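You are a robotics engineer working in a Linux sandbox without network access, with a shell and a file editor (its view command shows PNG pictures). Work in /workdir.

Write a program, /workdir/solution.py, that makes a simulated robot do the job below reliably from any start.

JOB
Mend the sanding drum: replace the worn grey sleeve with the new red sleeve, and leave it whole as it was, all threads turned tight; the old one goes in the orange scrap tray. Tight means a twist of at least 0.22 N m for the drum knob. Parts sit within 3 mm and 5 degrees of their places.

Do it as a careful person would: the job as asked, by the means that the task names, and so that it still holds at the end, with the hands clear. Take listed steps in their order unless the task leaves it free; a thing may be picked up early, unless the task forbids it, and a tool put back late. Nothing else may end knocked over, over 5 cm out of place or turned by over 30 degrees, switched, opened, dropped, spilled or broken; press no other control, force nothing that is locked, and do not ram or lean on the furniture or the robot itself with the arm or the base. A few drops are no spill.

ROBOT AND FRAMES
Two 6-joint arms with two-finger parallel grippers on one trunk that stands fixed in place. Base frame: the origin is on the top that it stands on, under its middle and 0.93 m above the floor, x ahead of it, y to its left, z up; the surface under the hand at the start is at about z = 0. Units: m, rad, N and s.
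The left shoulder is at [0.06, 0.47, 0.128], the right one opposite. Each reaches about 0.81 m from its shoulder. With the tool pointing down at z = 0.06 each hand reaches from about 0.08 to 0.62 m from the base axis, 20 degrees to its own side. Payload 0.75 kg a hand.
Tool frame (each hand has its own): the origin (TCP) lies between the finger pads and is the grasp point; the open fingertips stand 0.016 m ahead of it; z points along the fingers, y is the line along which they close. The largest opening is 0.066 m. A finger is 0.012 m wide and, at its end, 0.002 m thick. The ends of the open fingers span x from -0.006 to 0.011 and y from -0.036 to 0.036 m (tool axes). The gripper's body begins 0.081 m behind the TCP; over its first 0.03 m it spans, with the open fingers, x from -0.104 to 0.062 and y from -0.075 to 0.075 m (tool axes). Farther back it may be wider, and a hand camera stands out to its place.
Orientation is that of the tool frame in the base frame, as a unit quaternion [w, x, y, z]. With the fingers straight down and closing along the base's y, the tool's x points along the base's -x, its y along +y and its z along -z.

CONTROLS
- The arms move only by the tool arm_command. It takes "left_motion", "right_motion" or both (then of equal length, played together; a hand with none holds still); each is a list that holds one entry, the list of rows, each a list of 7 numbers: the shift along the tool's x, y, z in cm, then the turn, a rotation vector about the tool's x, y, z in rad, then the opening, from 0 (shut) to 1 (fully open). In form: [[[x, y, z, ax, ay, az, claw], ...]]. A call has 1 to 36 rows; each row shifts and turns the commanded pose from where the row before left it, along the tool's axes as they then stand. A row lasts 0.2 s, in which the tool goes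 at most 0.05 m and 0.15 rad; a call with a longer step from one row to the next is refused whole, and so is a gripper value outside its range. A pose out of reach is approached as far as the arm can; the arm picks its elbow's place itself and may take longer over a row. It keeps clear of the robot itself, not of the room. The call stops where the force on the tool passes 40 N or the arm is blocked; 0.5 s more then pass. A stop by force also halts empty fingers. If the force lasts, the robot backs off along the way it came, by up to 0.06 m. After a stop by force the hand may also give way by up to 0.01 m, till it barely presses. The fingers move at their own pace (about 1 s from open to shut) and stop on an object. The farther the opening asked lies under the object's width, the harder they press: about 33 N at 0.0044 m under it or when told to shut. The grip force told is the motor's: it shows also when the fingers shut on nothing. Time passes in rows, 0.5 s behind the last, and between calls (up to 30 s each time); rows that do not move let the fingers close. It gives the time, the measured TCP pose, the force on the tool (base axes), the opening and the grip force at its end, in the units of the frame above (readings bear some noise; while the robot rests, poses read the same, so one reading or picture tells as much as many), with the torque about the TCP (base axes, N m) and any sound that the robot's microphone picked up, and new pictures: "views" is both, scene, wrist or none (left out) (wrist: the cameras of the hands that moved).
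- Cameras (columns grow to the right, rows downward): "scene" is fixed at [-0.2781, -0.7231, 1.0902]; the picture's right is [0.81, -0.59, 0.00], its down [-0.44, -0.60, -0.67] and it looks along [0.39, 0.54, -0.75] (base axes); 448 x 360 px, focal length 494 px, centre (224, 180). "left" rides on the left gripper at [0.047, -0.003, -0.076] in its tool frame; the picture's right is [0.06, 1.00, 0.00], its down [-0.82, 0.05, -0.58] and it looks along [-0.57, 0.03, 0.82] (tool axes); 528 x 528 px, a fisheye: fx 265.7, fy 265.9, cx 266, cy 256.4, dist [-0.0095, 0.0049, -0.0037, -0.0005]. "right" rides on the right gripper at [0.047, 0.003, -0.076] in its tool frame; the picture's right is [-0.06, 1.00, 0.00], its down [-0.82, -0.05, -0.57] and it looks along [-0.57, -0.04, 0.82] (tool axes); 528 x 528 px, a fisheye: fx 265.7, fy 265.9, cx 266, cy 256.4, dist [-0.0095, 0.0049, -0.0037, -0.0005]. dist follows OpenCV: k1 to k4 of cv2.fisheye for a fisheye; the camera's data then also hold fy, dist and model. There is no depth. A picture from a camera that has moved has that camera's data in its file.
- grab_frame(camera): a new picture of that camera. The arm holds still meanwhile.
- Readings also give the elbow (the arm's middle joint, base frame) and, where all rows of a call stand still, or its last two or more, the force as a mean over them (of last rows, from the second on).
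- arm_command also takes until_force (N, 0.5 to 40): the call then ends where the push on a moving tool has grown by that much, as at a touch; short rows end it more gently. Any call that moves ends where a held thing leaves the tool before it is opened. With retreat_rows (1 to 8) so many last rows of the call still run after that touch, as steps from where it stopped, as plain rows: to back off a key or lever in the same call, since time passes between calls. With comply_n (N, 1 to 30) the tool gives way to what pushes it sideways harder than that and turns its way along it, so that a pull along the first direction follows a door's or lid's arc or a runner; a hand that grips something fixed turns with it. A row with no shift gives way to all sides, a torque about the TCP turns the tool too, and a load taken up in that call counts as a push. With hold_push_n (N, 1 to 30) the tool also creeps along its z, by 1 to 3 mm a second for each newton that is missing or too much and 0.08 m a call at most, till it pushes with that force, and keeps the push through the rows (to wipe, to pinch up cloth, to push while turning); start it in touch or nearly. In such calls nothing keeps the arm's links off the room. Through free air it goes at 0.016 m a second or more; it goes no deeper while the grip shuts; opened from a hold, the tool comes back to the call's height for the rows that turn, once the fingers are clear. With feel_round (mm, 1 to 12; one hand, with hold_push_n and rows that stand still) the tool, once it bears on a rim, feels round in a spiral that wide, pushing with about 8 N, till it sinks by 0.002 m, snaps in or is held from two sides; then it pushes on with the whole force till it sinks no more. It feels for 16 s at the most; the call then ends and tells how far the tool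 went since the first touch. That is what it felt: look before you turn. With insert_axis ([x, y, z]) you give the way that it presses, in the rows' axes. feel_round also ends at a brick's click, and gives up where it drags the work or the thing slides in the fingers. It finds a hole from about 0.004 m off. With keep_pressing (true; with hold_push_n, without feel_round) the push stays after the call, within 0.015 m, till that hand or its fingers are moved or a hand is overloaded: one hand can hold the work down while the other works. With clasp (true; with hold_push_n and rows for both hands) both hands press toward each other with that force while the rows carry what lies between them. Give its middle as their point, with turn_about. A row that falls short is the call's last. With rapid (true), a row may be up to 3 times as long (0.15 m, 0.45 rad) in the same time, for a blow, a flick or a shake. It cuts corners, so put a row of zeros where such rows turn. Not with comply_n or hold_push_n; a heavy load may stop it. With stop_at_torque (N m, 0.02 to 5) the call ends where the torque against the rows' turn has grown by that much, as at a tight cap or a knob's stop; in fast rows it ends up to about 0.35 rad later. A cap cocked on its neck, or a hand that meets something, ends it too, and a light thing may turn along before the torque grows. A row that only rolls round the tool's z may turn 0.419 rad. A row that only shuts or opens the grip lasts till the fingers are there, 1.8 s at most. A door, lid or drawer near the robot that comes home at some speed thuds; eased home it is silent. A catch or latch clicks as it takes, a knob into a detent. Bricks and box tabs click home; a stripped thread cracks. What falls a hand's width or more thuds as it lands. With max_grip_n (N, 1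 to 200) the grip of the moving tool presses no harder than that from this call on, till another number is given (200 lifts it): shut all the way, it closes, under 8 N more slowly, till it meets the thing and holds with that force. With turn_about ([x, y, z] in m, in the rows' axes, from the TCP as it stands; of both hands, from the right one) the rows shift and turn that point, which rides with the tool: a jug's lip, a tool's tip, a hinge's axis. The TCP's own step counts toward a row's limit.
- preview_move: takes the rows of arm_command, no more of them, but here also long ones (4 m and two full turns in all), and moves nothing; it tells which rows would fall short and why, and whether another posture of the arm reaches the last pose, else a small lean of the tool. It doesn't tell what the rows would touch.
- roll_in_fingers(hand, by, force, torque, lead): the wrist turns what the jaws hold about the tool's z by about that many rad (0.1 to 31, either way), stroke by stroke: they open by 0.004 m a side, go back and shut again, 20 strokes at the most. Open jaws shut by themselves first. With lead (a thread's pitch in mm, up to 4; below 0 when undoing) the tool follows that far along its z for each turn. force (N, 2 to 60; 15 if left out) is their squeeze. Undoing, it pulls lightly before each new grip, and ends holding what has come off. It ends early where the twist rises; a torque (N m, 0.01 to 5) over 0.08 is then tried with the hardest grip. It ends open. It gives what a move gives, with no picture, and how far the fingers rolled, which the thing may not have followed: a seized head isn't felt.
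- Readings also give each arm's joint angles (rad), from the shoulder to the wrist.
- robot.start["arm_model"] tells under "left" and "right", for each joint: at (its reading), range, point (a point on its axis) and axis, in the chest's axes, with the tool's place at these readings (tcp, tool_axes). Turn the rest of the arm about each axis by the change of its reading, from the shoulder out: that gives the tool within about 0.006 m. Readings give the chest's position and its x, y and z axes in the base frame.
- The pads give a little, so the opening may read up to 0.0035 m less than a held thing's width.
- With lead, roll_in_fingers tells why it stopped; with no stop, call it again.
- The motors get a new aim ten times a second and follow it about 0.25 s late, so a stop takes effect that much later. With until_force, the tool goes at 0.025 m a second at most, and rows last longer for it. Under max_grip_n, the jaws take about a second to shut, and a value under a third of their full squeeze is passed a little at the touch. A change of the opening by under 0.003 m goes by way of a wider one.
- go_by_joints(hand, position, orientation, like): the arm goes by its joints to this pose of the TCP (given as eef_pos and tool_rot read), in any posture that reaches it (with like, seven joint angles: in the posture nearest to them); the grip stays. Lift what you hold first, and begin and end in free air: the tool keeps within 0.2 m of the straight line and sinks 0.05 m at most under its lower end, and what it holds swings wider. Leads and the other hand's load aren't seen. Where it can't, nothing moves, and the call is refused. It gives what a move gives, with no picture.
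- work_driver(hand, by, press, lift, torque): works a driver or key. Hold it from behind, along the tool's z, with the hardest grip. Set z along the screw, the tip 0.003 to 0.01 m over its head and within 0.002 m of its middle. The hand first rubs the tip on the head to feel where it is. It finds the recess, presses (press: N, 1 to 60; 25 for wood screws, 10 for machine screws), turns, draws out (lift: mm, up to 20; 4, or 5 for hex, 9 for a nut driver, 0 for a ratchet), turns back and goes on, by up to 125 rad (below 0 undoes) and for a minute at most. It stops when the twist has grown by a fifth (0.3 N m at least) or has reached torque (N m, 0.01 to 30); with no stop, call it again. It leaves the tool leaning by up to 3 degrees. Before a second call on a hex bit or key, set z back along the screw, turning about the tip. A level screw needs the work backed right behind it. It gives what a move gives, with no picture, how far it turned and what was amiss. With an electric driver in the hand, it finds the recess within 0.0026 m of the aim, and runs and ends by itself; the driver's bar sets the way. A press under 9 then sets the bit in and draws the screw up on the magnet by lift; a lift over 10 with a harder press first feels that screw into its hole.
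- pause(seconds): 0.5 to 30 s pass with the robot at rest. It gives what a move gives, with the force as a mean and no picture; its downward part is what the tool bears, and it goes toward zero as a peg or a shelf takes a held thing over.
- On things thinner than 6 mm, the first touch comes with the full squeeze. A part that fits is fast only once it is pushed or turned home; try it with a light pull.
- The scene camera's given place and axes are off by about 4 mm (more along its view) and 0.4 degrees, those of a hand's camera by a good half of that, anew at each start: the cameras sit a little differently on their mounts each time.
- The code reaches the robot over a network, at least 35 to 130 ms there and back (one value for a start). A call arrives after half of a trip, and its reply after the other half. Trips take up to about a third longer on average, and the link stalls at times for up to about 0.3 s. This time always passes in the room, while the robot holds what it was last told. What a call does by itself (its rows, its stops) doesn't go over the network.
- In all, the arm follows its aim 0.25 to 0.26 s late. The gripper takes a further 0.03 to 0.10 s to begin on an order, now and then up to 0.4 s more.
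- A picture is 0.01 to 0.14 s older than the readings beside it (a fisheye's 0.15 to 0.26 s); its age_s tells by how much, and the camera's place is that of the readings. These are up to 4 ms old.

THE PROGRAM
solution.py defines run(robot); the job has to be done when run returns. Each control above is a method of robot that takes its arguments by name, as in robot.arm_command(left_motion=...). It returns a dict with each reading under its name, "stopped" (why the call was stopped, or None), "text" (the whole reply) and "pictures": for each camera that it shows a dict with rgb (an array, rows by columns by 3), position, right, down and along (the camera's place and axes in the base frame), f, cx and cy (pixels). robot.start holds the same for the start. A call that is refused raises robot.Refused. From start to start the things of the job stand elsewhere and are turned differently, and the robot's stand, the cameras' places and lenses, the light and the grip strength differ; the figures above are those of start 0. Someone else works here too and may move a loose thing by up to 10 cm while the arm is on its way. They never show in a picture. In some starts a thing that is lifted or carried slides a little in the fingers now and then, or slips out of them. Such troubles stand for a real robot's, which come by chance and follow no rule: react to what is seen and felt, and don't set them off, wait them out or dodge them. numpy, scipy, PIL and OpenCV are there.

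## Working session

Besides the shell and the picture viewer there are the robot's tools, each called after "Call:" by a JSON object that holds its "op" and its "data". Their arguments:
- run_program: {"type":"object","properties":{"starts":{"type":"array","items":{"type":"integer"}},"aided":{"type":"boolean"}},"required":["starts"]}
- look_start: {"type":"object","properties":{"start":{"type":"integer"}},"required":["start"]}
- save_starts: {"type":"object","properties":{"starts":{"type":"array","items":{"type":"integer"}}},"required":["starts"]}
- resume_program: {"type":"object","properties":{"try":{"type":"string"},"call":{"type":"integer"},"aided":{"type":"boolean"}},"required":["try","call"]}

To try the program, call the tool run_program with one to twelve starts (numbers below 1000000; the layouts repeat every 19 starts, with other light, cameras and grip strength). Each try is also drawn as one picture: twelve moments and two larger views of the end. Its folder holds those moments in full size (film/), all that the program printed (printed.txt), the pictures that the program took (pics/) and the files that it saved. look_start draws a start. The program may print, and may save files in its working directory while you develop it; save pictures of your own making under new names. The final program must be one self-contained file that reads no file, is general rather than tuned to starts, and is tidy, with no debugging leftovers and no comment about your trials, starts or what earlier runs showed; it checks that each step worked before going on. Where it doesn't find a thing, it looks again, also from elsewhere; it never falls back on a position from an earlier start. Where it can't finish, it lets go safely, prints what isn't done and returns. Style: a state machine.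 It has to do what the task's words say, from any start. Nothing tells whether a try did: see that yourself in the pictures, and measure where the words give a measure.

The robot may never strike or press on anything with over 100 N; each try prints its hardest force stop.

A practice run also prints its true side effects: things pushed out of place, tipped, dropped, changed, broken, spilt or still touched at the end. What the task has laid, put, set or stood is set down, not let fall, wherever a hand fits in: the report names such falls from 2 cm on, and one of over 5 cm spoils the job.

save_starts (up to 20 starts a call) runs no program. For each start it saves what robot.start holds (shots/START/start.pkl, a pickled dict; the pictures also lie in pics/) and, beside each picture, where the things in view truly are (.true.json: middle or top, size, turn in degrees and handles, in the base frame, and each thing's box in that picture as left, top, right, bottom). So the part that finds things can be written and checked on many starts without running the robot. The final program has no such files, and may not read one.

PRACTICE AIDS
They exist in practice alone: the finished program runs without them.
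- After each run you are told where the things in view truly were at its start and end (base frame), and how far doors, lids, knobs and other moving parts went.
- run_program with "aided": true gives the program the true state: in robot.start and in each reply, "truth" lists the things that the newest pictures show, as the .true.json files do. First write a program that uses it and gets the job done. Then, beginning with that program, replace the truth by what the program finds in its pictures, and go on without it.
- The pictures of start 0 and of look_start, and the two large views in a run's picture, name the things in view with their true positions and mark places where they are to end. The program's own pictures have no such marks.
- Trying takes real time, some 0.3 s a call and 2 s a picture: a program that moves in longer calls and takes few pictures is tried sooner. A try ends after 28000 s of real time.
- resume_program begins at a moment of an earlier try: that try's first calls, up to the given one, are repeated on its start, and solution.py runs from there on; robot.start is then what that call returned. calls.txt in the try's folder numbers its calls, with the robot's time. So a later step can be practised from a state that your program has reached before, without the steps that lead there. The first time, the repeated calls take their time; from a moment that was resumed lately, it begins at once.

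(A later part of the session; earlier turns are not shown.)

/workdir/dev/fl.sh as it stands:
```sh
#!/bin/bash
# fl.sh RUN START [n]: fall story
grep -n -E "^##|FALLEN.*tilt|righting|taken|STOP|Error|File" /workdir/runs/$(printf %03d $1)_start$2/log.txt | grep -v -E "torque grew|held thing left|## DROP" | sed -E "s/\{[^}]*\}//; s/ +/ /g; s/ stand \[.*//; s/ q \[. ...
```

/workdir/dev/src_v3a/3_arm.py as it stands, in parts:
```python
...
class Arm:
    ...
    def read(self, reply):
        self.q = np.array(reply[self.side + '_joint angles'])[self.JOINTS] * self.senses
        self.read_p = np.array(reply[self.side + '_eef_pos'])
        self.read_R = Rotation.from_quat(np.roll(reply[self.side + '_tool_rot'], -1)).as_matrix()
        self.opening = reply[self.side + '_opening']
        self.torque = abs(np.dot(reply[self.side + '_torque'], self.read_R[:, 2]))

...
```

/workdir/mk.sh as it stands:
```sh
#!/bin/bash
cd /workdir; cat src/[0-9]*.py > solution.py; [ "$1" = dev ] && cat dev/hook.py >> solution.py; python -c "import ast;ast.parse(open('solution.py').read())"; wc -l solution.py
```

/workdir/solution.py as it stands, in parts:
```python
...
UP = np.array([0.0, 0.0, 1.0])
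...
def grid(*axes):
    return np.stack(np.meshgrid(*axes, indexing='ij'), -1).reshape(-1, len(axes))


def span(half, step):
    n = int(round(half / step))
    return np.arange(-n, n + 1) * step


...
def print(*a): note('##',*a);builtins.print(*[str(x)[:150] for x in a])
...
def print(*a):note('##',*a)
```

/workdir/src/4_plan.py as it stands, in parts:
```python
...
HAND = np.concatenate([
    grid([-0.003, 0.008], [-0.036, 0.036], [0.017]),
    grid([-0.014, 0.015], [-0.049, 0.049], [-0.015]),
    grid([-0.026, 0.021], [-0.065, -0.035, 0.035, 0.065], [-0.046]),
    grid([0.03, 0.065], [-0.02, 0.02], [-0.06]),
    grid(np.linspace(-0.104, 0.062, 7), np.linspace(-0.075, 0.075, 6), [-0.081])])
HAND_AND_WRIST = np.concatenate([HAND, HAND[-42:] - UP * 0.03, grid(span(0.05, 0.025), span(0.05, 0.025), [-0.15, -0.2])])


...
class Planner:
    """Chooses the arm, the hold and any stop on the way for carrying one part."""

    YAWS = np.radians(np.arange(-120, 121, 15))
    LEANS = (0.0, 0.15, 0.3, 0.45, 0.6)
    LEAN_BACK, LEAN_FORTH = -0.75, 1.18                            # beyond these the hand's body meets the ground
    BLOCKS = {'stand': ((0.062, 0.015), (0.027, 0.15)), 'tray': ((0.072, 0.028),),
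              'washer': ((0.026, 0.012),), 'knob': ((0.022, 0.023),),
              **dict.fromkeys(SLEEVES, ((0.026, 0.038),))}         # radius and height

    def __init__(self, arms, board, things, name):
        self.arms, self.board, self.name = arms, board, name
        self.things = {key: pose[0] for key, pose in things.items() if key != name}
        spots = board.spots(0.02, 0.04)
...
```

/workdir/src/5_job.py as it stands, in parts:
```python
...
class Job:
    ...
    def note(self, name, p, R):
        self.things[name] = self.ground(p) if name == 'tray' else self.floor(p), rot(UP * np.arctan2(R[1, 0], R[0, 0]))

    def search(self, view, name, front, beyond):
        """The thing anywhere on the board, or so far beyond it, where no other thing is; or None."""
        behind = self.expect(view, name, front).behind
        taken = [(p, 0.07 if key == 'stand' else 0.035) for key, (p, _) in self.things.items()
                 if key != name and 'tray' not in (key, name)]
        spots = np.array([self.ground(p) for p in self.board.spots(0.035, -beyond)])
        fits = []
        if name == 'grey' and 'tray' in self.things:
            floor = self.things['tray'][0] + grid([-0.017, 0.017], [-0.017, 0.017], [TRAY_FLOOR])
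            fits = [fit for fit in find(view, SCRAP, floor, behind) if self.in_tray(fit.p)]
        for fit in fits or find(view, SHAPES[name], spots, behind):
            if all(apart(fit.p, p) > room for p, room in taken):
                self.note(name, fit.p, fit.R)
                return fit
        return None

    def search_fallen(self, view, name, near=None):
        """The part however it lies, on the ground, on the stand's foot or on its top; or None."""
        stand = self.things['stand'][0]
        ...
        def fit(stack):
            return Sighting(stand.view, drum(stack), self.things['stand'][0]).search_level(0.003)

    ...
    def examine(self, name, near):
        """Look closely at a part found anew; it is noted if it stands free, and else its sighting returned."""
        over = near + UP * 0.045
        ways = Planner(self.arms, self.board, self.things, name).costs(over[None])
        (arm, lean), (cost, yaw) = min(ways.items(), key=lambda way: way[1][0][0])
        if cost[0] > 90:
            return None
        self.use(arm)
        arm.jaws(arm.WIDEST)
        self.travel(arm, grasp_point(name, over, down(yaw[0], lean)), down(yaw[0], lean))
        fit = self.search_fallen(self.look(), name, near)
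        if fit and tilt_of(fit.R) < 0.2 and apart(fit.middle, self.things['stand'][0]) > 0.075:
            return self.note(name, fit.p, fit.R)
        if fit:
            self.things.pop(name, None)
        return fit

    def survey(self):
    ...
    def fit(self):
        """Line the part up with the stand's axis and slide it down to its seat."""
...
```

```bash
cd /workdir; dev/fl.sh 30 1 45 120; echo; dev/fl.sh 30 7 45 120
```

```text
159:READY 244
161: righting right [-105. -43. 68.]
167: taken [-4.5, 0.0, 15.3] [ 0.68 0.08 -0.73]
195: FALLEN CLOSE washer 0.91  tilt 178 err [-2.6, 0.1, -1.1] T tilt 180 15.0
197: righting left [ 60. -43. 68.]
203: taken [-1.4, -0.0, 14.4] [-0.68 0.02 0.73]
222: FALLEN CLOSE washer 0.88  tilt 0 err [-3.1, -0.0, -1.2] T tilt 0 -169.0
223:READY 399
225: righting right [-75. -43. 68.]
231: taken [-2.3, -0.0, 15.7] [ 0.67 0.01 -0.74]
251: FALLEN CLOSE knob 1.00  tilt 0 err [-3.0, -0.8, -0.7] T tilt 0 134.0
252:READY 478
254: righting left [ 60. -43. 68.]
260: taken [-0.9, 0.0, 14.8] [ 0.67 -0.02 -0.74]
278: FALLEN CLOSE washer 0.84  tilt 1 err [-4.5, 1.5, 0.9] T tilt 0 107.0
279:READY 528
280:test ends
283:Not done: put the red on the drum; put the washer on the drum; put the knob on the drum; tighten the knob; put the g

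146:READY 238
148: righting left [105. -43. 68.]
154: taken [-0.9, -0.0, 14.7] [ 0.68 -0.01 -0.74]
170: FALLEN CLOSE washer 0.87  tilt 2 err [1.5, -3.9, -0.9] T tilt 0 -63.0
171:READY 285
173: righting left [ 60. -43. 68.]
179: taken [-2.4, 0.0, 17.1] [ 0.66 -0.01 -0.75]
223: FALLEN far knob 0.82  tilt 16 err [2.4, 1.6, -0.8] T tilt 0 -165.0
226: FALLEN CLOSE knob 1.00  tilt 1 err [1.9, 1.4, -3.2] T tilt 0 -77.0
227:READY 417
229: righting left [105. -43. 68.]
235: taken [-1.5, -0.0, 12.9] [ 0.69 -0.01 -0.72]
251: FALLEN CLOSE washer 0.88  tilt 2 err [1.7, -3.4, -0.4] T tilt 0 -62.0
252:READY 467
253:test ends
256:Not done: put the red on the drum; put the washer on the drum; put the knob on the drum; tighten the knob; put the g
```

```bash
cd /workdir && sed -n 170,226p runs/030_start7/log.txt | grep -v -E "sight|SEARCH|stack|on knob" | cut -c1-190; sed -n 254,278p runs/030_start1/log.txt | grep -v -E "sight|SEARCH|stack|on knob" | cut -c1-190
```

```text
      FALLEN CLOSE washer 0.87 {'steel': 0.78} x1.00 [392.7, 189.2, 10.2] tilt 2 err [1.5, -3.9, -0.9] T[0.397, 0.192, 0.017] -93.0 tilt 0 -63.0
## READY {'knob': 0, 'washer': 0} 285
== right_up knob t=285 real=418
      righting left [ 60. -43.  68.]
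      room [169.6, 258.6, 11.0] 30
      jaws 0.066 0.0656 p [392.4, 192.6, 78.1]
  [32] t306 l n 157 p [290.5, 217.6, 100.1] ax [-21.4 -34.2] yaw 58 off [-6.6, -6.6, -4.1] [ 1.5  1.6 -1.6] o 0.0656 F [1.9, 0.1, 3.4] elb 2.089
  [33] t309 l n 95 p [296.9, 216.4, 67.9] ax [-19.7 -34. ] yaw 60 off [-6.8, -7.1, -3.6] [ 1.3  1.4 -1.8] o 0.0656 F [1.1, -0.1, 2.8] elb 2.119
      jaws 0 0.0348 p [298.1, 216.3, 34.2]
      taken [-2.4, 0.0, 17.1] [ 0.66 -0.01 -0.75] q [0.391 0.264 2.142 0.932 1.059 0.846]
   TRUTH knob [0.298, 0.211, 0.023] 0 -> [0.314, 0.22, 0.203] 45
   TRUTH knob [0.314, 0.22, 0.203] 45 -> [0.181, 0.244, 0.123] 112
   TRUTH knob [0.181, 0.244, 0.123] 112 -> [0.181, 0.243, 0.1] 112
  [34] t333 l n 118 p [164.5, 240.7, 97.5] ax [47.7 25.3] yaw 29 off [5.6, -2.3, 0.6] [ 3.3 -0.3 -2.9] o 0.0348 F [-0.7, 0.3, 2.8] elb 2.201
   TRUTH knob [0.181, 0.243, 0.1] 112 -> [0.174, 0.252, 0.064] 109
   TRUTH knob [0.173, 0.254, 0.054] 109 -> [0.201, 0.273, 0.023] 0
      jaws 0.066 0.066 p [156.0, 251.4, 52.2]
== survey knob t=345 real=480
  [35] t348 l n 238 p [292.2, 204.0, 291.4] ax [-1.6  1.4] yaw 4 off [0.2, -1.0, 3.2] [3.1 1.1 1.1] o 0.066 F [-5.2, 4.0, -4.7] elb 1.358
  [36] t358 r n 207 p [297.0, -99.5, 278.3] ax [-0.7 -1.4] yaw 0 off [0.4, 1.4, 2.9] [ 2.  -1.2 -3.3] o 0.066 F [-5.7, -9.2, -6.5] elb 0.915
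  [37] t363 r n 197 p [395.9, -122.7, 290.4] ax [1.  1.8] yaw 0 off [2.4, 0.2, 2.5] [ 2.3 -1.3 -2.9] o 0.066 F [-3.7, -3.0, -1.5] elb 0.517
  [38] t373 l n 190 p [392.4, 217.6, 287.0] ax [-0.3  0.7] yaw 0 off [-1.0, -1.9, 3.7] [3.2 1.3 1.5] o 0.066 F [-6.5, 5.5, -5.9] elb 1.084
      FALLEN far knob None None
  [39] t396 l n 251 p [226.5, 142.7, 286.0] ax [0.3 0.6] yaw 0 off [2.5, -0.2, 2.1] [3.2 0.9 1.2] o 0.066 F [3.6, -7.3, 4.8] elb 1.349
      FALLEN far knob 0.82 {'black': 0.66} x1.00 [198.3, 270.1, 11.1] tilt 16 err [2.4, 1.6, -0.8] T[0.201, 0.273, 0.023] -56.0 tilt 0 -165.0
      jaws 0.066 0.066 p [225.2, 143.6, 287.0]
  [40] t417 l n 152 p [192.8, 269.6, 91.5] ax [-0.1 -0.5] yaw -2 off [-0.2, -2.6, -0.1] [ 2.9  1.  -1. ] o 0.066 F [-0.6, 0.7, 3.8] elb 2.349
      FALLEN CLOSE knob 1.00 {'black': 0.72} x1.00 [194.7, 269.2, 8.3] tilt 1 err [1.9, 1.4, -3.2] T[0.201, 0.273, 0.023] -56.0 tilt 0 -77.0
      righting left [ 60. -43.  68.]
      room [408.6, 206.2, 11.0] -90
      jaws 0.066 0.0655 p [287.1, 55.7, 85.7]
  [48] t497 l n 160 p [371.9, 186.7, 97.2] ax [-20.7 -33.5] yaw 60 off [4.2, 4.1, 2.5] [-1.2  1.1  1.7] o 0.0655 F [1.3, 1.0, 2.1] elb 1.763
  [49] t500 l n 128 p [368.2, 185.7, 59.0] ax [-19.8 -33.8] yaw 60 off [4.6, 4.4, 2.4] [-1.2  1.2  1.9] o 0.0655 F [1.7, -0.5, 2.5] elb 1.833
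      jaws 0 0.0494 p [367.8, 186.6, 25.8]
      taken [-0.9, 0.0, 14.8] [ 0.67 -0.02 -0.74] q [0.428 0.443 1.864 0.843 1.105 0.937]
   STOP stopped in row 31 (left hand): the held thing left the tool; the commanded pose is now the measured one [2.3, -1.5, 2.3] 0.03
   TRUTH washer [0.359, 0.18, 0.017] 0 -> [0.394, 0.278, 0.006] 0
   SOUND heard: thud
## Trouble in right_up: the left arm stopped: stopped in row 31 (left hand): the held thing left the tool; the commanded pose is now the measured one
== recover washer t=512 real=700
      jaws 0.042 0.0421 p [367.3, 185.9, 216.5]
== survey washer t=515 real=703
  [50] t518 l n 254 p [278.3, 89.5, 288.3] ax [1.4 0.3] yaw 0 off [1.4, 0.7, 3.4] [-0.3  0.2  1.8] o 0.0421 F [-4.0, 8.0, -6.0] elb 0.958
      jaws 0.066 0.0661 p [278.0, 89.7, 288.6]
  [51] t528 l n 41 p [397.9, 269.5, 70.7] ax [-0.7 -0.7] yaw 1 off [1.7, 0.5, 3.7] [-0.3  0.2  2.4] o 0.0661 F [0.6, -0.1, 3.1] elb 1.826
      FALLEN CLOSE washer 0.84 {'steel': 0.69} x1.00 [396.2, 277.6, 0.9] tilt 1 err [-4.5, 1.5, 0.9] T[0.394, 0.278, 0.006] -41.0 tilt 0 107.0
```

```bash
cd /workdir && python - <<'E'
p='src/4_plan.py';s=open(p).read()
s=s.replace("LEAN_BACK, LEAN_FORTH = -0.75, 1.18 ","LEAN_BACK, LEAN_FORTH = -0.75, 1.1  ")
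open(p,'w').write(s)
p='src/5_job.py';s=open(p).read()
s=s.replace('''            return self.note(name, fit.p, fit.R)
        if fit:
            self.things.pop(name, None)
        return fit
''','''            self.note(name, fit.p, fit.R)
            return None
        if fit:
            self.things.pop(name, None)
        return fit
''')
open(p,'w').write(s)
E
sed -n '/def examine/,/Not all things/p' src/5_job.py; awk 'length>120{print FILENAME":"FNR": "length}' src/*.py; python -m pyflakes --version 2>/dev/null
```

```text
    def examine(self, name, near):
        """Look closely at a part found anew; it is noted if it stands free, and else its sighting returned."""
        over = near + UP * 0.045
        ways = Planner(self.arms, self.board, self.things, name).costs(over[None])
        (arm, lean), (cost, yaw) = min(ways.items(), key=lambda way: way[1][0][0])
        if cost[0] > 90:
            return None
        self.use(arm)
        arm.jaws(arm.WIDEST)
        self.travel(arm, grasp_point(name, over, down(yaw[0], lean)), down(yaw[0], lean))
        fit = self.search_fallen(self.look(), name, near)
        if fit and tilt_of(fit.R) < 0.2 and apart(fit.middle, self.things['stand'][0]) > 0.075:
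            self.note(name, fit.p, fit.R)
            return None
        if fit:
            self.things.pop(name, None)
        return fit

    def survey(self):
        """Find the stand, what is on it, the tray and all loose parts."""
        stack_read = bool(self.grip)
        for count, (view, front) in enumerate(chain(self.overviews(), self.overviews())):
            beyond = 0.01 if count < 2 else 0.1
            stack_read |= not self.grip and self.read_stand(view, beyond)
            if not stack_read:
                continue
            loose = [name for name in SHAPES if name not in self.stack + [self.part] * bool(self.grip)]
            self.things = {name: self.things[name] for name in loose if name in self.things}
            for name in list(self.things):
                if self.expect(view, name, front).exposed() > 0.7:
                    self.track(view, name, front)
            lost = [name for name in loose if name not in self.things
                    and (name == self.part or not self.search(view, name, front, beyond))]
            if not self.grip and set(lost) <= set(FALLEN) and (lost == [self.part] or lost and count > 5):
                name = lost[0]
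                rough = self.search(view, name, front, beyond) or count > 2 and self.search_fallen(view, name)
                self.fallen = rough and self.examine(name, rough.middle)
                if self.fallen:
                    self.part = name
                    return self.right_up
            if set(loose) <= set(self.things):
                return self.plan
        print('Not all things are in sight.')
src/4_plan.py:21: 122
```

```bash
cd /workdir && python - <<'E'
p='src/4_plan.py';s=open(p).read()
s=s.replace("HAND_AND_WRIST = np.concatenate([HAND, HAND[-42:] - UP * 0.03, grid(span(0.05, 0.025), span(0.05, 0.025), [-0.15, -0.2])])",
"""HAND_AND_WRIST = np.concatenate([
    HAND, HAND[HAND[:, 2] < -0.08] - UP * 0.03, grid(span(0.05, 0.025), span(0.05, 0.025), [-0.15, -0.2])])""")
open(p,'w').write(s)
E
./mk.sh && python - <<'E'
import ast,re,collections
src=open('/workdir/solution.py').read();t=ast.parse(src)
names=set()
for n in ast.walk(t):
    if isinstance(n,(ast.FunctionDef,ast.ClassDef)):names.add(n.name)
    if isinstance(n,ast.Name) and isinstance(n.ctx,ast.Store):names.add(n.id)
    if isinstance(n,ast.Attribute) and isinstance(n.ctx,ast.Store):names.add(n.attr)
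    if isinstance(n,ast.alias):names.add(n.name)
loads=collections.Counter([n.id for n in ast.walk(t) if isinstance(n,ast.Name) and isinstance(n.ctx,ast.Load)]+[n.attr for n in ast.walk(t) if isinstance(n,ast.Attribute) and isinstance(n.ctx,ast.Load)])
print([n for n in names if not loads[n]])
for f in ast.walk(t):
    if isinstance(f,ast.FunctionDef):
        st={n.id for n in ast.walk(f) if isinstance(n,ast.Name) and isinstance(n.ctx,ast.Store)}|{a.arg for a in f.args.args}
        ld={n.id for n in ast.walk(f) if isinstance(n,ast.Name) and isinstance(n.ctx,ast.Load)}
        if st-ld-{'_','self'}:print(f.name,st-ld-{'_','self'})
E
./mk.sh dev; cp -r src dev/src_v3b
```

```text
1764 solution.py
['numpy', '_', '__init__']
1840 solution.py
```

Call:
{"op": "run_program", "data": {"starts": [3035,3036,3037,3038,3039,3040,3041,3042,3043,3044,3045,3046], "aided": true}}

```text
start 3035: the program ran to its end; ended at 765 s after 428 calls; force stops 0; side effects: none; picture: runs/031_start3035/film.png
truly, at the start (base frame, m): sanding drum stand middle [0.264, -0.058, 0.079], turned -112.0 degrees; new red sleeve middle [0.236, 0.162, 0.03], turned -115.0 degrees; yellow sleeve middle [0.264, -0.058, 0.104], turned -112.0 degrees; flange washer middle [0.264, -0.058, 0.129], turned -112.0 degrees; drum knob middle [0.264, -0.058, 0.146], turned -112.0 degrees; worn grey sleeve middle [0.264, -0.058, 0.066], turned -112.0 degrees; scrap top [0.186, -0.258, 0.015], turned -94.0 degrees; orange scrap tray middle [0.186, -0.258, 0.025], turned -94.0 degrees; sanding drum kit board middle [0.25, -0.042, 0.006], turned -94.0 degrees; sanding drum leaflet middle [0.578, -0.146, 0.133], turned -94.0 degrees
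truly, at the end (base frame, m): sanding drum stand middle [0.265, -0.057, 0.079], turned -111.0 degrees; new red sleeve middle [0.265, -0.058, 0.066], turned -116.0 degrees; yellow sleeve middle [0.265, -0.057, 0.104], turned -103.0 degrees; flange washer middle [0.264, -0.058, 0.129], turned -171.0 degrees; drum knob middle [0.265, -0.057, 0.146], turned -70.0 degrees; worn grey sleeve middle [0.186, -0.257, 0.034], turned -112.0 degrees; scrap top [0.186, -0.258, 0.015], turned -94.0 degrees; long cardboard box middle [0.29, -0.73, 0.1], turned -178.0 degrees; orange scrap tray middle [0.186, -0.258, 0.025], turned -94.0 degrees; sanding drum leaflet middle [0.578, -0.146, 0.133], turned -94.0 degrees
truly, parts that move: end chest top drawer slides from 0 (shut) to 420 (open) mm: 0 at the start, 0 to 0 on the way, 0 at the end
Trouble in deliver: the right arm stopped: stopped in row 8 (right hand): the held thing left the tool; the commanded pose is now the measured one
Trouble in fetch: the fingers have missed the washer
Done: the drum has its new sleeve, the knob is tight and the worn sleeve is in the tray.

start 3036: the program ran to its end; ended at 644 s after 378 calls; force stops 0; side effects: none; picture: runs/031_start3036/film.png
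truly, at the start (base frame, m): sanding drum stand middle [0.283, 0.025, 0.079], turned -77.0 degrees; new red sleeve middle [0.322, 0.188, 0.03], turned -46.0 degrees; yellow sleeve middle [0.283, 0.025, 0.104], turned -77.0 degrees; flange washer middle [0.283, 0.025, 0.129], turned -77.0 degrees; drum knob middle [0.283, 0.025, 0.146], turned -77.0 degrees; worn grey sleeve middle [0.283, 0.025, 0.066], turned -77.0 degrees; scrap top [0.221, -0.171, 0.015], turned -94.0 degrees; orange scrap tray middle [0.221, -0.171, 0.025], turned -94.0 degrees; sanding drum kit board middle [0.286, 0.045, 0.006], turned -94.0 degrees; sanding drum leaflet middle [0.65, 0.01, 0.133], turned -79.0 degrees
truly, at the end (base frame, m): sanding drum stand middle [0.281, 0.025, 0.079], turned -79.0 degrees; new red sleeve middle [0.281, 0.025, 0.066], turned -56.0 degrees; yellow sleeve middle [0.282, 0.026, 0.104], turned -83.0 degrees; flange washer middle [0.281, 0.025, 0.129], turned -81.0 degrees; drum knob middle [0.281, 0.025, 0.146], turned 39.0 degrees; worn grey sleeve middle [0.221, -0.17, 0.034], turned -78.0 degrees; scrap top [0.221, -0.171, 0.015], turned -94.0 degrees; long cardboard box middle [0.39, -0.68, 0.1], turned -178.0 degrees; orange scrap tray middle [0.221, -0.171, 0.025], turned -94.0 degrees; spare bar lamp middle [0.178, 0.767, 0.011], turned -172.0 degrees
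Done: the drum has its new sleeve, the knob is tight and the worn sleeve is in the tray.

start 3037: the program ran to its end; ended at 806 s after 481 calls; force stops 0; side effects: none; picture: runs/031_start3037/film.png
truly, at the start (base frame, m): sanding drum stand middle [0.371, 0.067, 0.079], turned -86.0 degrees; new red sleeve middle [0.221, 0.134, 0.03], turned -113.0 degrees; yellow sleeve middle [0.371, 0.067, 0.104], turned -86.0 degrees; flange washer middle [0.371, 0.067, 0.129], turned -86.0 degrees; drum knob middle [0.371, 0.067, 0.146], turned -86.0 degrees; worn grey sleeve middle [0.371, 0.067, 0.066], turned -86.0 degrees; scrap top [0.294, -0.164, 0.015], turned -89.0 degrees; orange scrap tray middle [0.294, -0.164, 0.025], turned -89.0 degrees; sanding drum kit board middle [0.341, 0.057, 0.006], turned -89.0 degrees; sanding drum leaflet middle [0.663, 0.013, 0.133], turned -91.0 degrees
truly, at the end (base frame, m): sanding drum stand middle [0.368, 0.068, 0.079], turned -89.0 degrees; new red sleeve middle [0.368, 0.067, 0.066], turned -102.0 degrees; yellow sleeve middle [0.368, 0.068, 0.104], turned -92.0 degrees; flange washer middle [0.368, 0.068, 0.129], turned -119.0 degrees; drum knob middle [0.368, 0.068, 0.146], turned -6.0 degrees; worn grey sleeve middle [0.293, -0.164, 0.034], turned -86.0 degrees; scrap top [0.294, -0.164, 0.015], turned -89.0 degrees; long cardboard box middle [0.34, -0.68, 0.1], turned -178.0 degrees; orange scrap tray middle [0.294, -0.164, 0.025], turned -89.0 degrees; spare bar lamp middle [0.128, 0.767, 0.011], turned -172.0 degrees
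Trouble in lift: the left arm stopped: stopped in row 10 (left hand): the held thing left the tool; the commanded pose is now the measured one
Trouble in lift: the left arm stopped: stopped in row 9 (left hand): the held thing left the tool; the commanded pose is now the measured one
Done: the drum has its new sleeve, the knob is tight and the worn sleeve is in the tray.

start 3038: the program ran to its end; ended at 653 s after 366 calls; force stops 0; side effects: none; picture: runs/031_start3038/film.png
truly, at the start (base frame, m): sanding drum stand middle [0.294, -0.045, 0.079], turned -44.0 degrees; new red sleeve middle [0.292, 0.13, 0.03], turned 103.0 degrees; yellow sleeve middle [0.294, -0.045, 0.104], turned -44.0 degrees; flange washer middle [0.294, -0.045, 0.129], turned -44.0 degrees; drum knob middle [0.294, -0.045, 0.146], turned -44.0 degrees; worn grey sleeve middle [0.294, -0.045, 0.066], turned -44.0 degrees; scrap top [0.285, -0.233, 0.015], turned -78.0 degrees; orange scrap tray middle [0.285, -0.233, 0.025], turned -78.0 degrees; sanding drum kit board middle [0.287, -0.007, 0.006], turned -78.0 degrees; sanding drum leaflet middle [0.68, -0.111, 0.133], turned -84.0 degrees
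truly, at the end (base frame, m): sanding drum stand middle [0.292, -0.047, 0.079], turned -47.0 degrees; new red sleeve middle [0.291, -0.048, 0.066], turned 95.0 degrees; yellow sleeve middle [0.291, -0.047, 0.104], turned -52.0 degrees; flange washer middle [0.291, -0.048, 0.129], turned -54.0 degrees; drum knob middle [0.292, -0.047, 0.146], turned 39.0 degrees; worn grey sleeve middle [0.284, -0.231, 0.034], turned -44.0 degrees; scrap top [0.285, -0.233, 0.015], turned -78.0 degrees; orange scrap tray middle [0.285, -0.233, 0.025], turned -78.0 degrees; long cardboard box middle [0.39, -0.73, 0.1], turned -178.0 degrees; spare bar lamp middle [0.178, 0.717, 0.011], turned -172.0 degrees
Done: the drum has its new sleeve, the knob is tight and the worn sleeve is in the tray.

start 3039: the program ran to its end; ended at 702 s after 391 calls; force stops 0; side effects: none; picture: runs/031_start3039/film.png
truly, at the start (base frame, m): sanding drum stand middle [0.174, -0.021, 0.079], turned -65.0 degrees; new red sleeve middle [0.216, 0.162, 0.03], turned -40.0 degrees; yellow sleeve middle [0.174, -0.021, 0.104], turned -65.0 degrees; flange washer middle [0.174, -0.021, 0.129], turned -65.0 degrees; drum knob middle [0.174, -0.021, 0.146], turned -65.0 degrees; worn grey sleeve middle [0.174, -0.021, 0.066], turned -65.0 degrees; scrap top [0.225, -0.27, 0.015], turned -84.0 degrees; sanding drum kit board middle [0.25, -0.046, 0.006], turned -84.0 degrees; orange scrap tray middle [0.225, -0.27, 0.025], turned -84.0 degrees; sanding drum leaflet middle [0.603, 0.036, 0.133], turned -90.0 degrees
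truly, at the end (base frame, m): sanding drum stand middle [0.174, -0.021, 0.079], turned -67.0 degrees; new red sleeve middle [0.174, -0.02, 0.066], turned -37.0 degrees; yellow sleeve middle [0.174, -0.021, 0.104], turned -62.0 degrees; flange washer middle [0.174, -0.021, 0.129], turned -73.0 degrees; drum knob middle [0.174, -0.021, 0.146], turned -99.0 degrees; worn grey sleeve middle [0.225, -0.27, 0.034], turned -64.0 degrees; scrap top [0.225, -0.27, 0.015], turned -84.0 degrees; long cardboard box middle [0.29, -0.68, 0.1], turned -178.0 degrees; orange scrap tray middle [0.225, -0.27, 0.025], turned -84.0 degrees
Done: the drum has its new sleeve, the knob is tight and the worn sleeve is in the tray.

start 3040: the program ran to its end; ended at 801 s after 455 calls; force stops 0; side effects: none; picture: runs/031_start3040/film.png
truly, at the start (base frame, m): sanding drum stand middle [0.276, -0.001, 0.079], turned -52.0 degrees; new red sleeve middle [0.129, 0.009, 0.03], turned 23.0 degrees; yellow sleeve middle [0.276, -0.001, 0.104], turned -52.0 degrees; flange washer middle [0.276, -0.001, 0.129], turned -52.0 degrees; drum knob middle [0.276, -0.001, 0.146], turned -52.0 degrees; worn grey sleeve middle [0.276, -0.001, 0.066], turned -52.0 degrees; scrap top [0.208, -0.199, 0.015], turned -86.0 degrees; orange scrap tray middle [0.208, -0.199, 0.025], turned -86.0 degrees; sanding drum kit board middle [0.243, 0.024, 0.006], turned -86.0 degrees; sanding drum leaflet middle [0.605, -0.107, 0.133], turned -92.0 degrees
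truly, at the end (base frame, m): sanding drum stand middle [0.275, 0.004, 0.079], turned -53.0 degrees; new red sleeve middle [0.275, 0.004, 0.066], turned 50.0 degrees; yellow sleeve middle [0.274, 0.004, 0.104], turned -58.0 degrees; flange washer middle [0.275, 0.004, 0.129], turned -59.0 degrees; drum knob middle [0.275, 0.004, 0.146], turned 35.0 degrees; worn grey sleeve middle [0.21, -0.199, 0.034], turned -53.0 degrees; scrap top [0.208, -0.199, 0.015], turned -86.0 degrees; long cardboard box middle [0.29, -0.73, 0.1], turned -178.0 degrees; orange scrap tray middle [0.208, -0.199, 0.025], turned -86.0 degrees; spare bar lamp middle [0.078, 0.717, 0.011], turned -172.0 degrees
Trouble in fetch: the red is not where it was
Done: the drum has its new sleeve, the knob is tight and the worn sleeve is in the tray.

start 3041: the program ran to its end; ended at 737 s after 426 calls; force stops 0; side effects: none; picture: runs/031_start3041/film.png
truly, at the start (base frame, m): sanding drum stand middle [0.221, -0.091, 0.079], turned -101.0 degrees; new red sleeve middle [0.211, 0.148, 0.03], turned -43.0 degrees; yellow sleeve middle [0.221, -0.091, 0.104], turned -101.0 degrees; flange washer middle [0.221, -0.091, 0.129], turned -101.0 degrees; drum knob middle [0.221, -0.091, 0.146], turned -101.0 degrees; worn grey sleeve middle [0.221, -0.091, 0.066], turned -101.0 degrees; scrap top [0.211, -0.271, 0.015], turned -97.0 degrees; orange scrap tray middle [0.211, -0.271, 0.025], turned -97.0 degrees; sanding drum kit board middle [0.289, -0.06, 0.006], turned -97.0 degrees; sanding drum leaflet middle [0.629, -0.066, 0.133], turned -95.0 degrees; long cardboard box middle [0.34, -0.68, 0.1], turned -178.0 degrees
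truly, at the end (base frame, m): sanding drum stand middle [0.222, -0.091, 0.079], turned -102.0 degrees; new red sleeve middle [0.222, -0.091, 0.066], turned -41.0 degrees; yellow sleeve middle [0.222, -0.092, 0.104], turned -106.0 degrees; flange washer middle [0.222, -0.092, 0.129], turned -118.0 degrees; drum knob middle [0.222, -0.091, 0.146], turned -136.0 degrees; worn grey sleeve middle [0.211, -0.27, 0.034], turned -102.0 degrees; scrap top [0.211, -0.271, 0.015], turned -97.0 degrees; long cardboard box middle [0.34, -0.68, 0.1], turned -178.0 degrees; orange scrap tray middle [0.211, -0.271, 0.025], turned -97.0 degrees; sanding drum kit board middle [0.289, -0.06, 0.006], turned -97.0 degrees
Done: the drum has its new sleeve, the knob is tight and the worn sleeve is in the tray.

start 3042: the program ran to its end; ended at 882 s after 503 calls; force stops 0; side effects: none; picture: runs/031_start3042/film.png
truly, at the start (base frame, m): sanding drum stand middle [0.374, -0.027, 0.079], turned -107.0 degrees; new red sleeve middle [0.278, 0.154, 0.03], turned -12.0 degrees; yellow sleeve middle [0.374, -0.027, 0.104], turned -107.0 degrees; flange washer middle [0.374, -0.027, 0.129], turned -107.0 degrees; drum knob middle [0.374, -0.027, 0.146], turned -107.0 degrees; worn grey sleeve middle [0.374, -0.027, 0.066], turned -107.0 degrees; scrap top [0.257, -0.238, 0.015], turned -97.0 degrees; sanding drum kit board middle [0.333, -0.026, 0.006], turned -97.0 degrees; orange scrap tray middle [0.257, -0.238, 0.025], turned -97.0 degrees; sanding drum leaflet middle [0.676, 0.099, 0.133], turned -91.0 degrees
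truly, at the end (base frame, m): sanding drum stand middle [0.373, -0.029, 0.079], turned -108.0 degrees; new red sleeve middle [0.373, -0.029, 0.066], turned -17.0 degrees; yellow sleeve middle [0.373, -0.029, 0.104], turned -111.0 degrees; flange washer middle [0.373, -0.029, 0.129], turned -166.0 degrees; drum knob middle [0.373, -0.029, 0.146], turned -29.0 degrees; worn grey sleeve middle [0.257, -0.237, 0.034], turned -104.0 degrees; scrap top [0.257, -0.239, 0.015], turned -97.0 degrees; long cardboard box middle [0.39, -0.68, 0.1], turned -178.0 degrees; orange scrap tray middle [0.257, -0.239, 0.025], turned -97.0 degrees
Trouble in fetch: the washer is not where it was
Trouble in screw: the knob has come off the stud
Done: the drum has its new sleeve, the knob is tight and the worn sleeve is in the tray.

start 3043: the program ran to its end; ended at 668 s after 383 calls; force stops 0; side effects: none; picture: runs/031_start3043/film.png
truly, at the start (base frame, m): sanding drum stand middle [0.266, -0.056, 0.079], turned -89.0 degrees; new red sleeve middle [0.264, 0.087, 0.03], turned -26.0 degrees; yellow sleeve middle [0.266, -0.056, 0.104], turned -89.0 degrees; flange washer middle [0.266, -0.056, 0.129], turned -89.0 degrees; drum knob middle [0.266, -0.056, 0.146], turned -89.0 degrees; worn grey sleeve middle [0.266, -0.056, 0.066], turned -89.0 degrees; scrap top [0.264, -0.213, 0.015], turned -82.0 degrees; orange scrap tray middle [0.264, -0.213, 0.025], turned -82.0 degrees; sanding drum kit board middle [0.283, 0.012, 0.006], turned -82.0 degrees; sanding drum leaflet middle [0.64, -0.02, 0.133], turned -96.0 degrees
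truly, at the end (base frame, m): sanding drum stand middle [0.267, -0.058, 0.079], turned -92.0 degrees; new red sleeve middle [0.267, -0.059, 0.066], turned -31.0 degrees; yellow sleeve middle [0.266, -0.059, 0.104], turned -96.0 degrees; flange washer middle [0.266, -0.058, 0.129], turned -97.0 degrees; drum knob middle [0.267, -0.058, 0.146], turned 43.0 degrees; worn grey sleeve middle [0.262, -0.212, 0.034], turned -89.0 degrees; scrap top [0.264, -0.213, 0.015], turned -82.0 degrees; long cardboard box middle [0.34, -0.68, 0.1], turned -178.0 degrees; orange scrap tray middle [0.264, -0.213, 0.025], turned -82.0 degrees; spare bar lamp middle [0.128, 0.767, 0.011], turned -172.0 degrees
Done: the drum has its new sleeve, the knob is tight and the worn sleeve is in the tray.

start 3044: the program ran to its end; ended at 666 s after 384 calls; force stops 0; side effects: none; picture: runs/031_start3044/film.png
truly, at the start (base frame, m): sanding drum stand middle [0.353, 0.065, 0.079], turned -94.0 degrees; new red sleeve middle [0.347, 0.196, 0.03], turned -123.0 degrees; yellow sleeve middle [0.353, 0.065, 0.104], turned -94.0 degrees; flange washer middle [0.353, 0.065, 0.129], turned -94.0 degrees; drum knob middle [0.353, 0.065, 0.146], turned -94.0 degrees; worn grey sleeve middle [0.353, 0.065, 0.066], turned -94.0 degrees; scrap top [0.289, -0.147, 0.015], turned -83.0 degrees; orange scrap tray middle [0.289, -0.147, 0.025], turned -83.0 degrees; sanding drum kit board middle [0.314, 0.077, 0.006], turned -83.0 degrees; sanding drum leaflet middle [0.654, 0.038, 0.133], turned -92.0 degrees
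truly, at the end (base frame, m): sanding drum stand middle [0.354, 0.07, 0.079], turned -90.0 degrees; new red sleeve middle [0.354, 0.07, 0.066], turned -125.0 degrees; yellow sleeve middle [0.354, 0.07, 0.104], turned -91.0 degrees; flange washer middle [0.354, 0.07, 0.129], turned -92.0 degrees; drum knob middle [0.354, 0.07, 0.146], turned -70.0 degrees; worn grey sleeve middle [0.288, -0.146, 0.034], turned -89.0 degrees; scrap top [0.289, -0.147, 0.015], turned -83.0 degrees; long cardboard box middle [0.34, -0.68, 0.1], turned -178.0 degrees; orange scrap tray middle [0.289, -0.147, 0.025], turned -83.0 degrees; spare bar lamp middle [0.128, 0.767, 0.011], turned -172.0 degrees; sanding drum kit board middle [0.314, 0.078, 0.006], turned -83.0 degrees
Done: the drum has its new sleeve, the knob is tight and the worn sleeve is in the tray.

start 3045: the program ran to its end; ended at 772 s after 427 calls; force stops 0; side effects: none; picture: runs/031_start3045/film.png
truly, at the start (base frame, m): sanding drum stand middle [0.38, -0.182, 0.079], turned -129.0 degrees; new red sleeve middle [0.399, 0.027, 0.03], turned -110.0 degrees; yellow sleeve middle [0.38, -0.182, 0.104], turned -129.0 degrees; flange washer middle [0.38, -0.182, 0.129], turned -129.0 degrees; drum knob middle [0.38, -0.182, 0.146], turned -129.0 degrees; worn grey sleeve middle [0.38, -0.182, 0.066], turned -129.0 degrees; scrap top [0.342, -0.361, 0.015], turned -83.0 degrees; orange scrap tray middle [0.342, -0.361, 0.025], turned -83.0 degrees; sanding drum kit board middle [0.367, -0.136, 0.006], turned -83.0 degrees; spare bar lamp middle [0.178, 0.667, 0.011], turned -172.0 degrees
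truly, at the end (base frame, m): sanding drum stand middle [0.38, -0.183, 0.079], turned -130.0 degrees; new red sleeve middle [0.381, -0.183, 0.066], turned -108.0 degrees; yellow sleeve middle [0.38, -0.183, 0.104], turned -133.0 degrees; flange washer middle [0.381, -0.184, 0.129], turned -124.0 degrees; drum knob middle [0.38, -0.183, 0.146], turned -166.0 degrees; worn grey sleeve middle [0.342, -0.359, 0.034], turned -128.0 degrees; scrap top [0.342, -0.361, 0.015], turned -83.0 degrees; orange scrap tray middle [0.342, -0.361, 0.025], turned -83.0 degrees; long cardboard box middle [0.39, -0.78, 0.1], turned -178.0 degrees; sanding drum kit board middle [0.367, -0.136, 0.006], turned -83.0 degrees
Trouble in fetch: the red is not where it was
Done: the drum has its new sleeve, the knob is tight and the worn sleeve is in the tray.

start 3046: the program ran to its end; ended at 833 s after 418 calls; force stops 0; side effects: none; picture: runs/031_start3046/film.png
truly, at the start (base frame, m): sanding drum stand middle [0.318, -0.123, 0.079], turned -45.0 degrees; new red sleeve middle [0.17, 0.162, 0.03], turned -125.0 degrees; yellow sleeve middle [0.318, -0.123, 0.104], turned -45.0 degrees; flange washer middle [0.318, -0.123, 0.129], turned -45.0 degrees; drum knob middle [0.318, -0.123, 0.146], turned -45.0 degrees; worn grey sleeve middle [0.318, -0.123, 0.066], turned -45.0 degrees; scrap top [0.213, -0.283, 0.015], turned -92.0 degrees; orange scrap tray middle [0.213, -0.283, 0.025], turned -92.0 degrees; sanding drum kit board middle [0.269, -0.065, 0.006], turned -92.0 degrees; long cardboard box middle [0.34, -0.73, 0.1], turned -178.0 degrees
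truly, at the end (base frame, m): sanding drum stand middle [0.319, -0.122, 0.079], turned -45.0 degrees; new red sleeve middle [0.319, -0.123, 0.066], turned -124.0 degrees; yellow sleeve middle [0.319, -0.122, 0.104], turned -48.0 degrees; flange washer middle [0.319, -0.123, 0.129], turned -71.0 degrees; drum knob middle [0.319, -0.122, 0.146], turned 97.0 degrees; worn grey sleeve middle [0.212, -0.281, 0.034], turned -37.0 degrees; scrap top [0.213, -0.283, 0.015], turned -92.0 degrees; orange scrap tray middle [0.213, -0.283, 0.025], turned -92.0 degrees; long cardboard box middle [0.34, -0.73, 0.1], turned -178.0 degrees; spare bar lamp middle [0.128, 0.717, 0.011], turned -172.0 degrees; sanding drum kit board middle [0.269, -0.065, 0.006], turned -92.0 degrees
Trouble in fetch: the red is not where it was
Trouble in deliver: the right arm stopped: stopped in row 9 (right hand): the held thing left the tool; the commanded pose is now the measured one
Done: the drum has its new sleeve, the knob is tight and the worn sleeve is in the tray.
```

```bash
cd /workdir; for s in 3035 3037 3046 3042; do echo "--- $s"; grep -n -E "^##|TRUTH|STOP|SOUND|FALLEN|righting|^== (recover|right_up)" runs/031_start$s/log.txt | grep -v -E "torque grew|## Done" | sed -E "s/\{[^}]*\}//; s/ +/ /g" | cut -c1-150 | head -24; done
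```

```text
--- 3035
133: STOP stopped in row 8 (right hand): the held thing left the tool; the commanded pose is now the measured one [-2.4, -4.9, -3.9] 0.01
134:## Trouble in deliver: the right arm stopped: stopped in row 8 (right hand): the held thing left the tool; the commanded pose is now the measured 
135:== recover washer t=210 real=391
178: TRUTH washer [0.265, -0.066, 0.147] 55 -> [0.266, -0.066, 0.151] 89
180:## Trouble in fetch: the fingers have missed the washer
181:== recover washer t=261 real=475
182: TRUTH washer [0.266, -0.066, 0.151] 89 -> [0.261, -0.076, 0.145] 105
184: TRUTH washer [0.261, -0.076, 0.145] 105 -> [0.279, -0.142, 0.017] 0
197: FALLEN CLOSE washer 0.92 x1.00 [272.4, -149.8, 8.5] tilt 1 err [-0.4, -1.8, -2.5] T[0.279, -0.142, 0.017] -88.0 tilt 0 -94.0
--- 3037
149: STOP stopped in row 10 (left hand): the held thing left the tool; the commanded pose is now the measured one [5.0, -6.4, 4.4] 0.03
150:## Trouble in lift: the left arm stopped: stopped in row 10 (left hand): the held thing left the tool; the commanded pose is now the measured one
151:== recover washer t=246 real=437
172: STOP stopped in row 9 (left hand): the held thing left the tool; the commanded pose is now the measured one [5.2, -6.2, 3.3] 0.01
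173:## Trouble in lift: the left arm stopped: stopped in row 9 (left hand): the held thing left the tool; the commanded pose is now the measured one
174:== recover washer t=270 real=475
--- 3046
236: TRUTH red [0.332, 0.012, 0.03] 0 -> [0.362, 0.075, 0.03] 0
239:## Trouble in fetch: the red is not where it was
240:== recover red t=378 real=660
263: FALLEN CLOSE red None None
373: STOP stopped in row 9 (right hand): the held thing left the tool; the commanded pose is now the measured one [-0.2, 0.2, 2.0] 0.01
374:## Trouble in deliver: the right arm stopped: stopped in row 9 (right hand): the held thing left the tool; the commanded pose is now the measured 
375:== recover washer t=566 real=944
389: FALLEN CLOSE washer 0.92 x1.00 [336.4, -348.0, 11.7] tilt 2 err [-2.5, -0.5, 0.7] T[0.341, -0.345, 0.017] -64.0 tilt 0 40.0
--- 3042
339: TRUTH washer [0.38, -0.294, 0.017] 0 -> [0.387, -0.245, 0.017] 0
342:## Trouble in fetch: the washer is not where it was
343:== recover washer t=538 real=906
357: FALLEN CLOSE washer 0.89 x1.00 [385.1, -242.9, 11.7] tilt 2 err [-1.1, 0.0, 0.7] T[0.387, -0.245, 0.017] -118.0 tilt 0 34.0
453:## Trouble in screw: the knob has come off the stud
454:== recover knob t=670 real=1130
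```

```bash
cd /workdir && sed -n '122,184p' runs/031_start3035/log.txt | grep -v -E "sight (tray|red|knob)" | sed -E "s/ +/ /g; s/ off \[.*//; s/ T\[.*//" | cut -c1-170; echo; sed -n '143,176p' runs/031_start3037/log.txt | grep -v -E "sight (tray|red|knob)" | sed -E "s/ +/ /g; s/ off \[.*//; s/ T\[.*//" | cut -c1-170
```

```text
 jaws 0.042 0.0422 p [291.2, -193.5, 95.5]
 [22] t198 r n 114 p [261.4, -63.8, 214.4] ax [1. 0.1] yaw -1
 sight stand 0.84 {'blue': 0.8, 'steel': 0.91} x1.00 [259.3, -64.4, 11.4] tilt 0 err [0.0, -0.6, -0.1]
 [23] t201 r n 74 p [261.6, -62.7, 161.5] ax [0.2 0.2] yaw 0
 sight stand 0.89 {'blue': 0.83, 'yellow': 0.69, 'steel': 0.79} x0.97 [258.8, -64.0, 11.4] tilt 0 err [-0.3, -0.2, -0.1]
 jaws 0 0.0233 p [261.4, -64.6, 144.1]
== lift washer t=205 real=379
 [24] t208 r n 87 p [262.0, -63.8, 178.0] ax [ 0.4 -0.5] yaw 0
 held washer 0.84 {'steel': 0.69} x0.72 [259.8, -64.1, 156.8] tilt 1 err [0.7, -0.2, -0.2]
== deliver washer t=208 real=388
 STOP stopped in row 8 (right hand): the held thing left the tool; the commanded pose is now the measured one [-2.4, -4.9, -3.9] 0.01
## Trouble in deliver: the right arm stopped: stopped in row 8 (right hand): the held thing left the tool; the commanded pose is now the measured one
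== recover washer t=210 real=391
 jaws 0.042 0.0416 p [263.2, -64.9, 213.0]
== survey washer t=213 real=393
 [25] t215 r n 268 p [233.4, -197.4, 292.1] ax [0.3 0.4] yaw -1
 SEARCH stand 0.81 {'blue': 0.66} x1.00 [259.2, -63.5, 10.4] tilt 0 err [-0.0, 0.4, -1.1]
 on knob None rise None
 stack ['grey', 'yellow']
 sight stand 0.76 {'blue': 0.69, 'grey': 0.75, 'yellow': 0.8} x1.00 [259.3, -63.8, 11.7] tilt 0 err [0.1, 0.1, 0.2]
 SEARCH washer None
 [26] t226 l n 220 p [234.7, 103.9, 278.9] ax [-0.4 2. ] yaw 0
 SEARCH stand 0.82 {'blue': 0.81} x1.00 [258.7, -64.4, 9.0] tilt 0 err [-0.5, -0.3, -2.5]
 on knob None rise None
 stack ['grey', 'yellow']
 sight stand 0.69 {'blue': 0.8, 'grey': 0.75, 'yellow': 0.85} x1.00 [257.8, -63.7, 12.5] tilt 0 err [-1.2, -0.4, 1.0]
 SEARCH washer None
 [27] t231 l n 189 p [335.1, 120.1, 287.8] ax [-0. -0.4] yaw 0
 SEARCH stand 0.87 {'blue': 0.69} x1.00 [259.1, -62.8, 9.6] tilt 0 err [0.1, 1.3, -1.9]
 on knob None rise None
 stack ['grey', 'yellow']
 sight stand 0.73 {'blue': 0.72, 'grey': 0.85, 'yellow': 0.78} x0.99 [259.5, -62.8, 10.0] tilt 1 err [-0.4, 0.5, -1.5]
 SEARCH washer None
 [28] t241 r n 177 p [336.5, -217.7, 287.3] ax [ 0.3 -1. ] yaw -1
 SEARCH stand 0.84 {'blue': 0.62} x1.00 [259.7, -63.0, 10.5] tilt 0 err [0.6, 0.7, -1.0]
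 on knob None rise None
 stack ['grey', 'yellow', 'washer']
 sight stand 0.76 {'blue': 0.66, 'grey': 0.77, 'yellow': 0.71, 'steel': 0.61} x1.00 [259.7, -63.1, 11.1] tilt 0 err [0.3, 0.9, -0.4]
== plan washer t=241 real=435
 leg washer right c1.9 lean 0.0 [0. 0.] [ 0.3044 -0.2936 0.011 ]
== fetch washer t=241 real=435
 jaws 0.042 0.0416 p [336.7, -217.3, 287.8]
 [29] t247 r n 123 p [260.6, -61.2, 213.6] ax [ 0.5 -0.3] yaw 1
 sight stand 0.68 {'blue': 0.78, 'steel': 0.36} x1.00 [259.1, -64.3, 11.2] tilt 1 err [-0.4, -0.9, -0.3]
 [30] t249 r n 64 p [261.1, -65.0, 158.1] ax [-0.7 -0.5] yaw 0
 sight stand 0.67 {'blue': 0.82, 'yellow': 0.71, 'steel': 0.35} x0.95 [259.0, -64.2, 11.3] tilt 0 err [0.1, -0.8, -0.2]
 TRUTH washer [0.265, -0.066, 0.147] 55 -> [0.266, -0.066, 0.151] 89
 jaws 0 0.0172 p [264.1, -67.7, 142.2]
## Trouble in fetch: the fingers have missed the washer
== recover washer t=261 real=475
 TRUTH washer [0.266, -0.066, 0.151] 89 -> [0.261, -0.076, 0.145] 105
 jaws 0.042 0.0419 p [264.5, -67.2, 142.5]
 TRUTH washer [0.261, -0.076, 0.145] 105 -> [0.279, -0.142, 0.017] 0

 sight stand 0.83 {'blue': 0.83, 'steel': 0.87} x1.00 [369.7, 68.4, 11.8] tilt 0 err [0.7, -0.2, 0.3]
 [27] t236 l n 74 p [371.9, 67.8, 156.3] ax [0.2 0.3] yaw 0
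 sight stand 0.83 {'blue': 0.79, 'yellow': 0.71, 'steel': 0.7} x0.96 [369.3, 67.8, 12.1] tilt 0 err [0.3, -0.6, 0.6]
 jaws 0 0.0248 p [370.0, 67.8, 144.7]
== lift washer t=243 real=434
 STOP stopped in row 10 (left hand): the held thing left the tool; the commanded pose is now the measured one [5.0, -6.4, 4.4] 0.03
## Trouble in lift: the left arm stopped: stopped in row 10 (left hand): the held thing left the tool; the commanded pose is now the measured one
== recover washer t=246 real=437
 jaws 0.042 0.0418 p [367.6, 69.6, 174.4]
== survey washer t=250 real=441
 [28] t252 l n 239 p [331.5, 214.1, 295.0] ax [ 0.4 -0.4] yaw 0
 SEARCH stand 0.80 {'blue': 0.81} x1.00 [367.8, 68.1, 11.7] tilt 0 err [-1.1, -0.2, 0.2]
 on knob None rise None
 stack ['grey', 'yellow', 'washer']
 sight stand 0.85 {'blue': 0.82, 'grey': 0.7, 'yellow': 0.86, 'steel': 0.76} x1.00 [368.3, 68.2, 11.4] tilt 0 err [0.0, -0.3, -0.1]
== plan washer t=252 real=449
 leg washer left c1.9 lean 0.0 [0. 0.] [0.2795 0.2189 0.011 ]
== fetch washer t=252 real=449
 jaws 0.042 0.0418 p [331.0, 215.1, 294.9]
 [29] t259 l n 126 p [365.8, 64.1, 210.9] ax [0. 0.2] yaw 0
 sight stand 0.86 {'blue': 0.81, 'steel': 0.85} x1.00 [369.7, 68.6, 12.1] tilt 0 err [0.6, 0.3, 0.6]
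 [30] t262 l n 73 p [372.6, 68.2, 155.8] ax [-0.4 0.8] yaw 0
 sight stand 0.82 {'blue': 0.79, 'yellow': 0.69, 'steel': 0.69} x0.96 [369.3, 67.3, 12.1] tilt 0 err [0.5, -0.9, 0.6]
 jaws 0 0.023 p [370.2, 67.5, 144.6]
== lift washer t=267 real=472
 STOP stopped in row 9 (left hand): the held thing left the tool; the commanded pose is now the measured one [5.2, -6.2, 3.3] 0.01
## Trouble in lift: the left arm stopped: stopped in row 9 (left hand): the held thing left the tool; the commanded pose is now the measured one
== recover washer t=270 real=475
 jaws 0.042 0.0415 p [372.5, 67.3, 177.9]
== survey washer t=274 real=479
```

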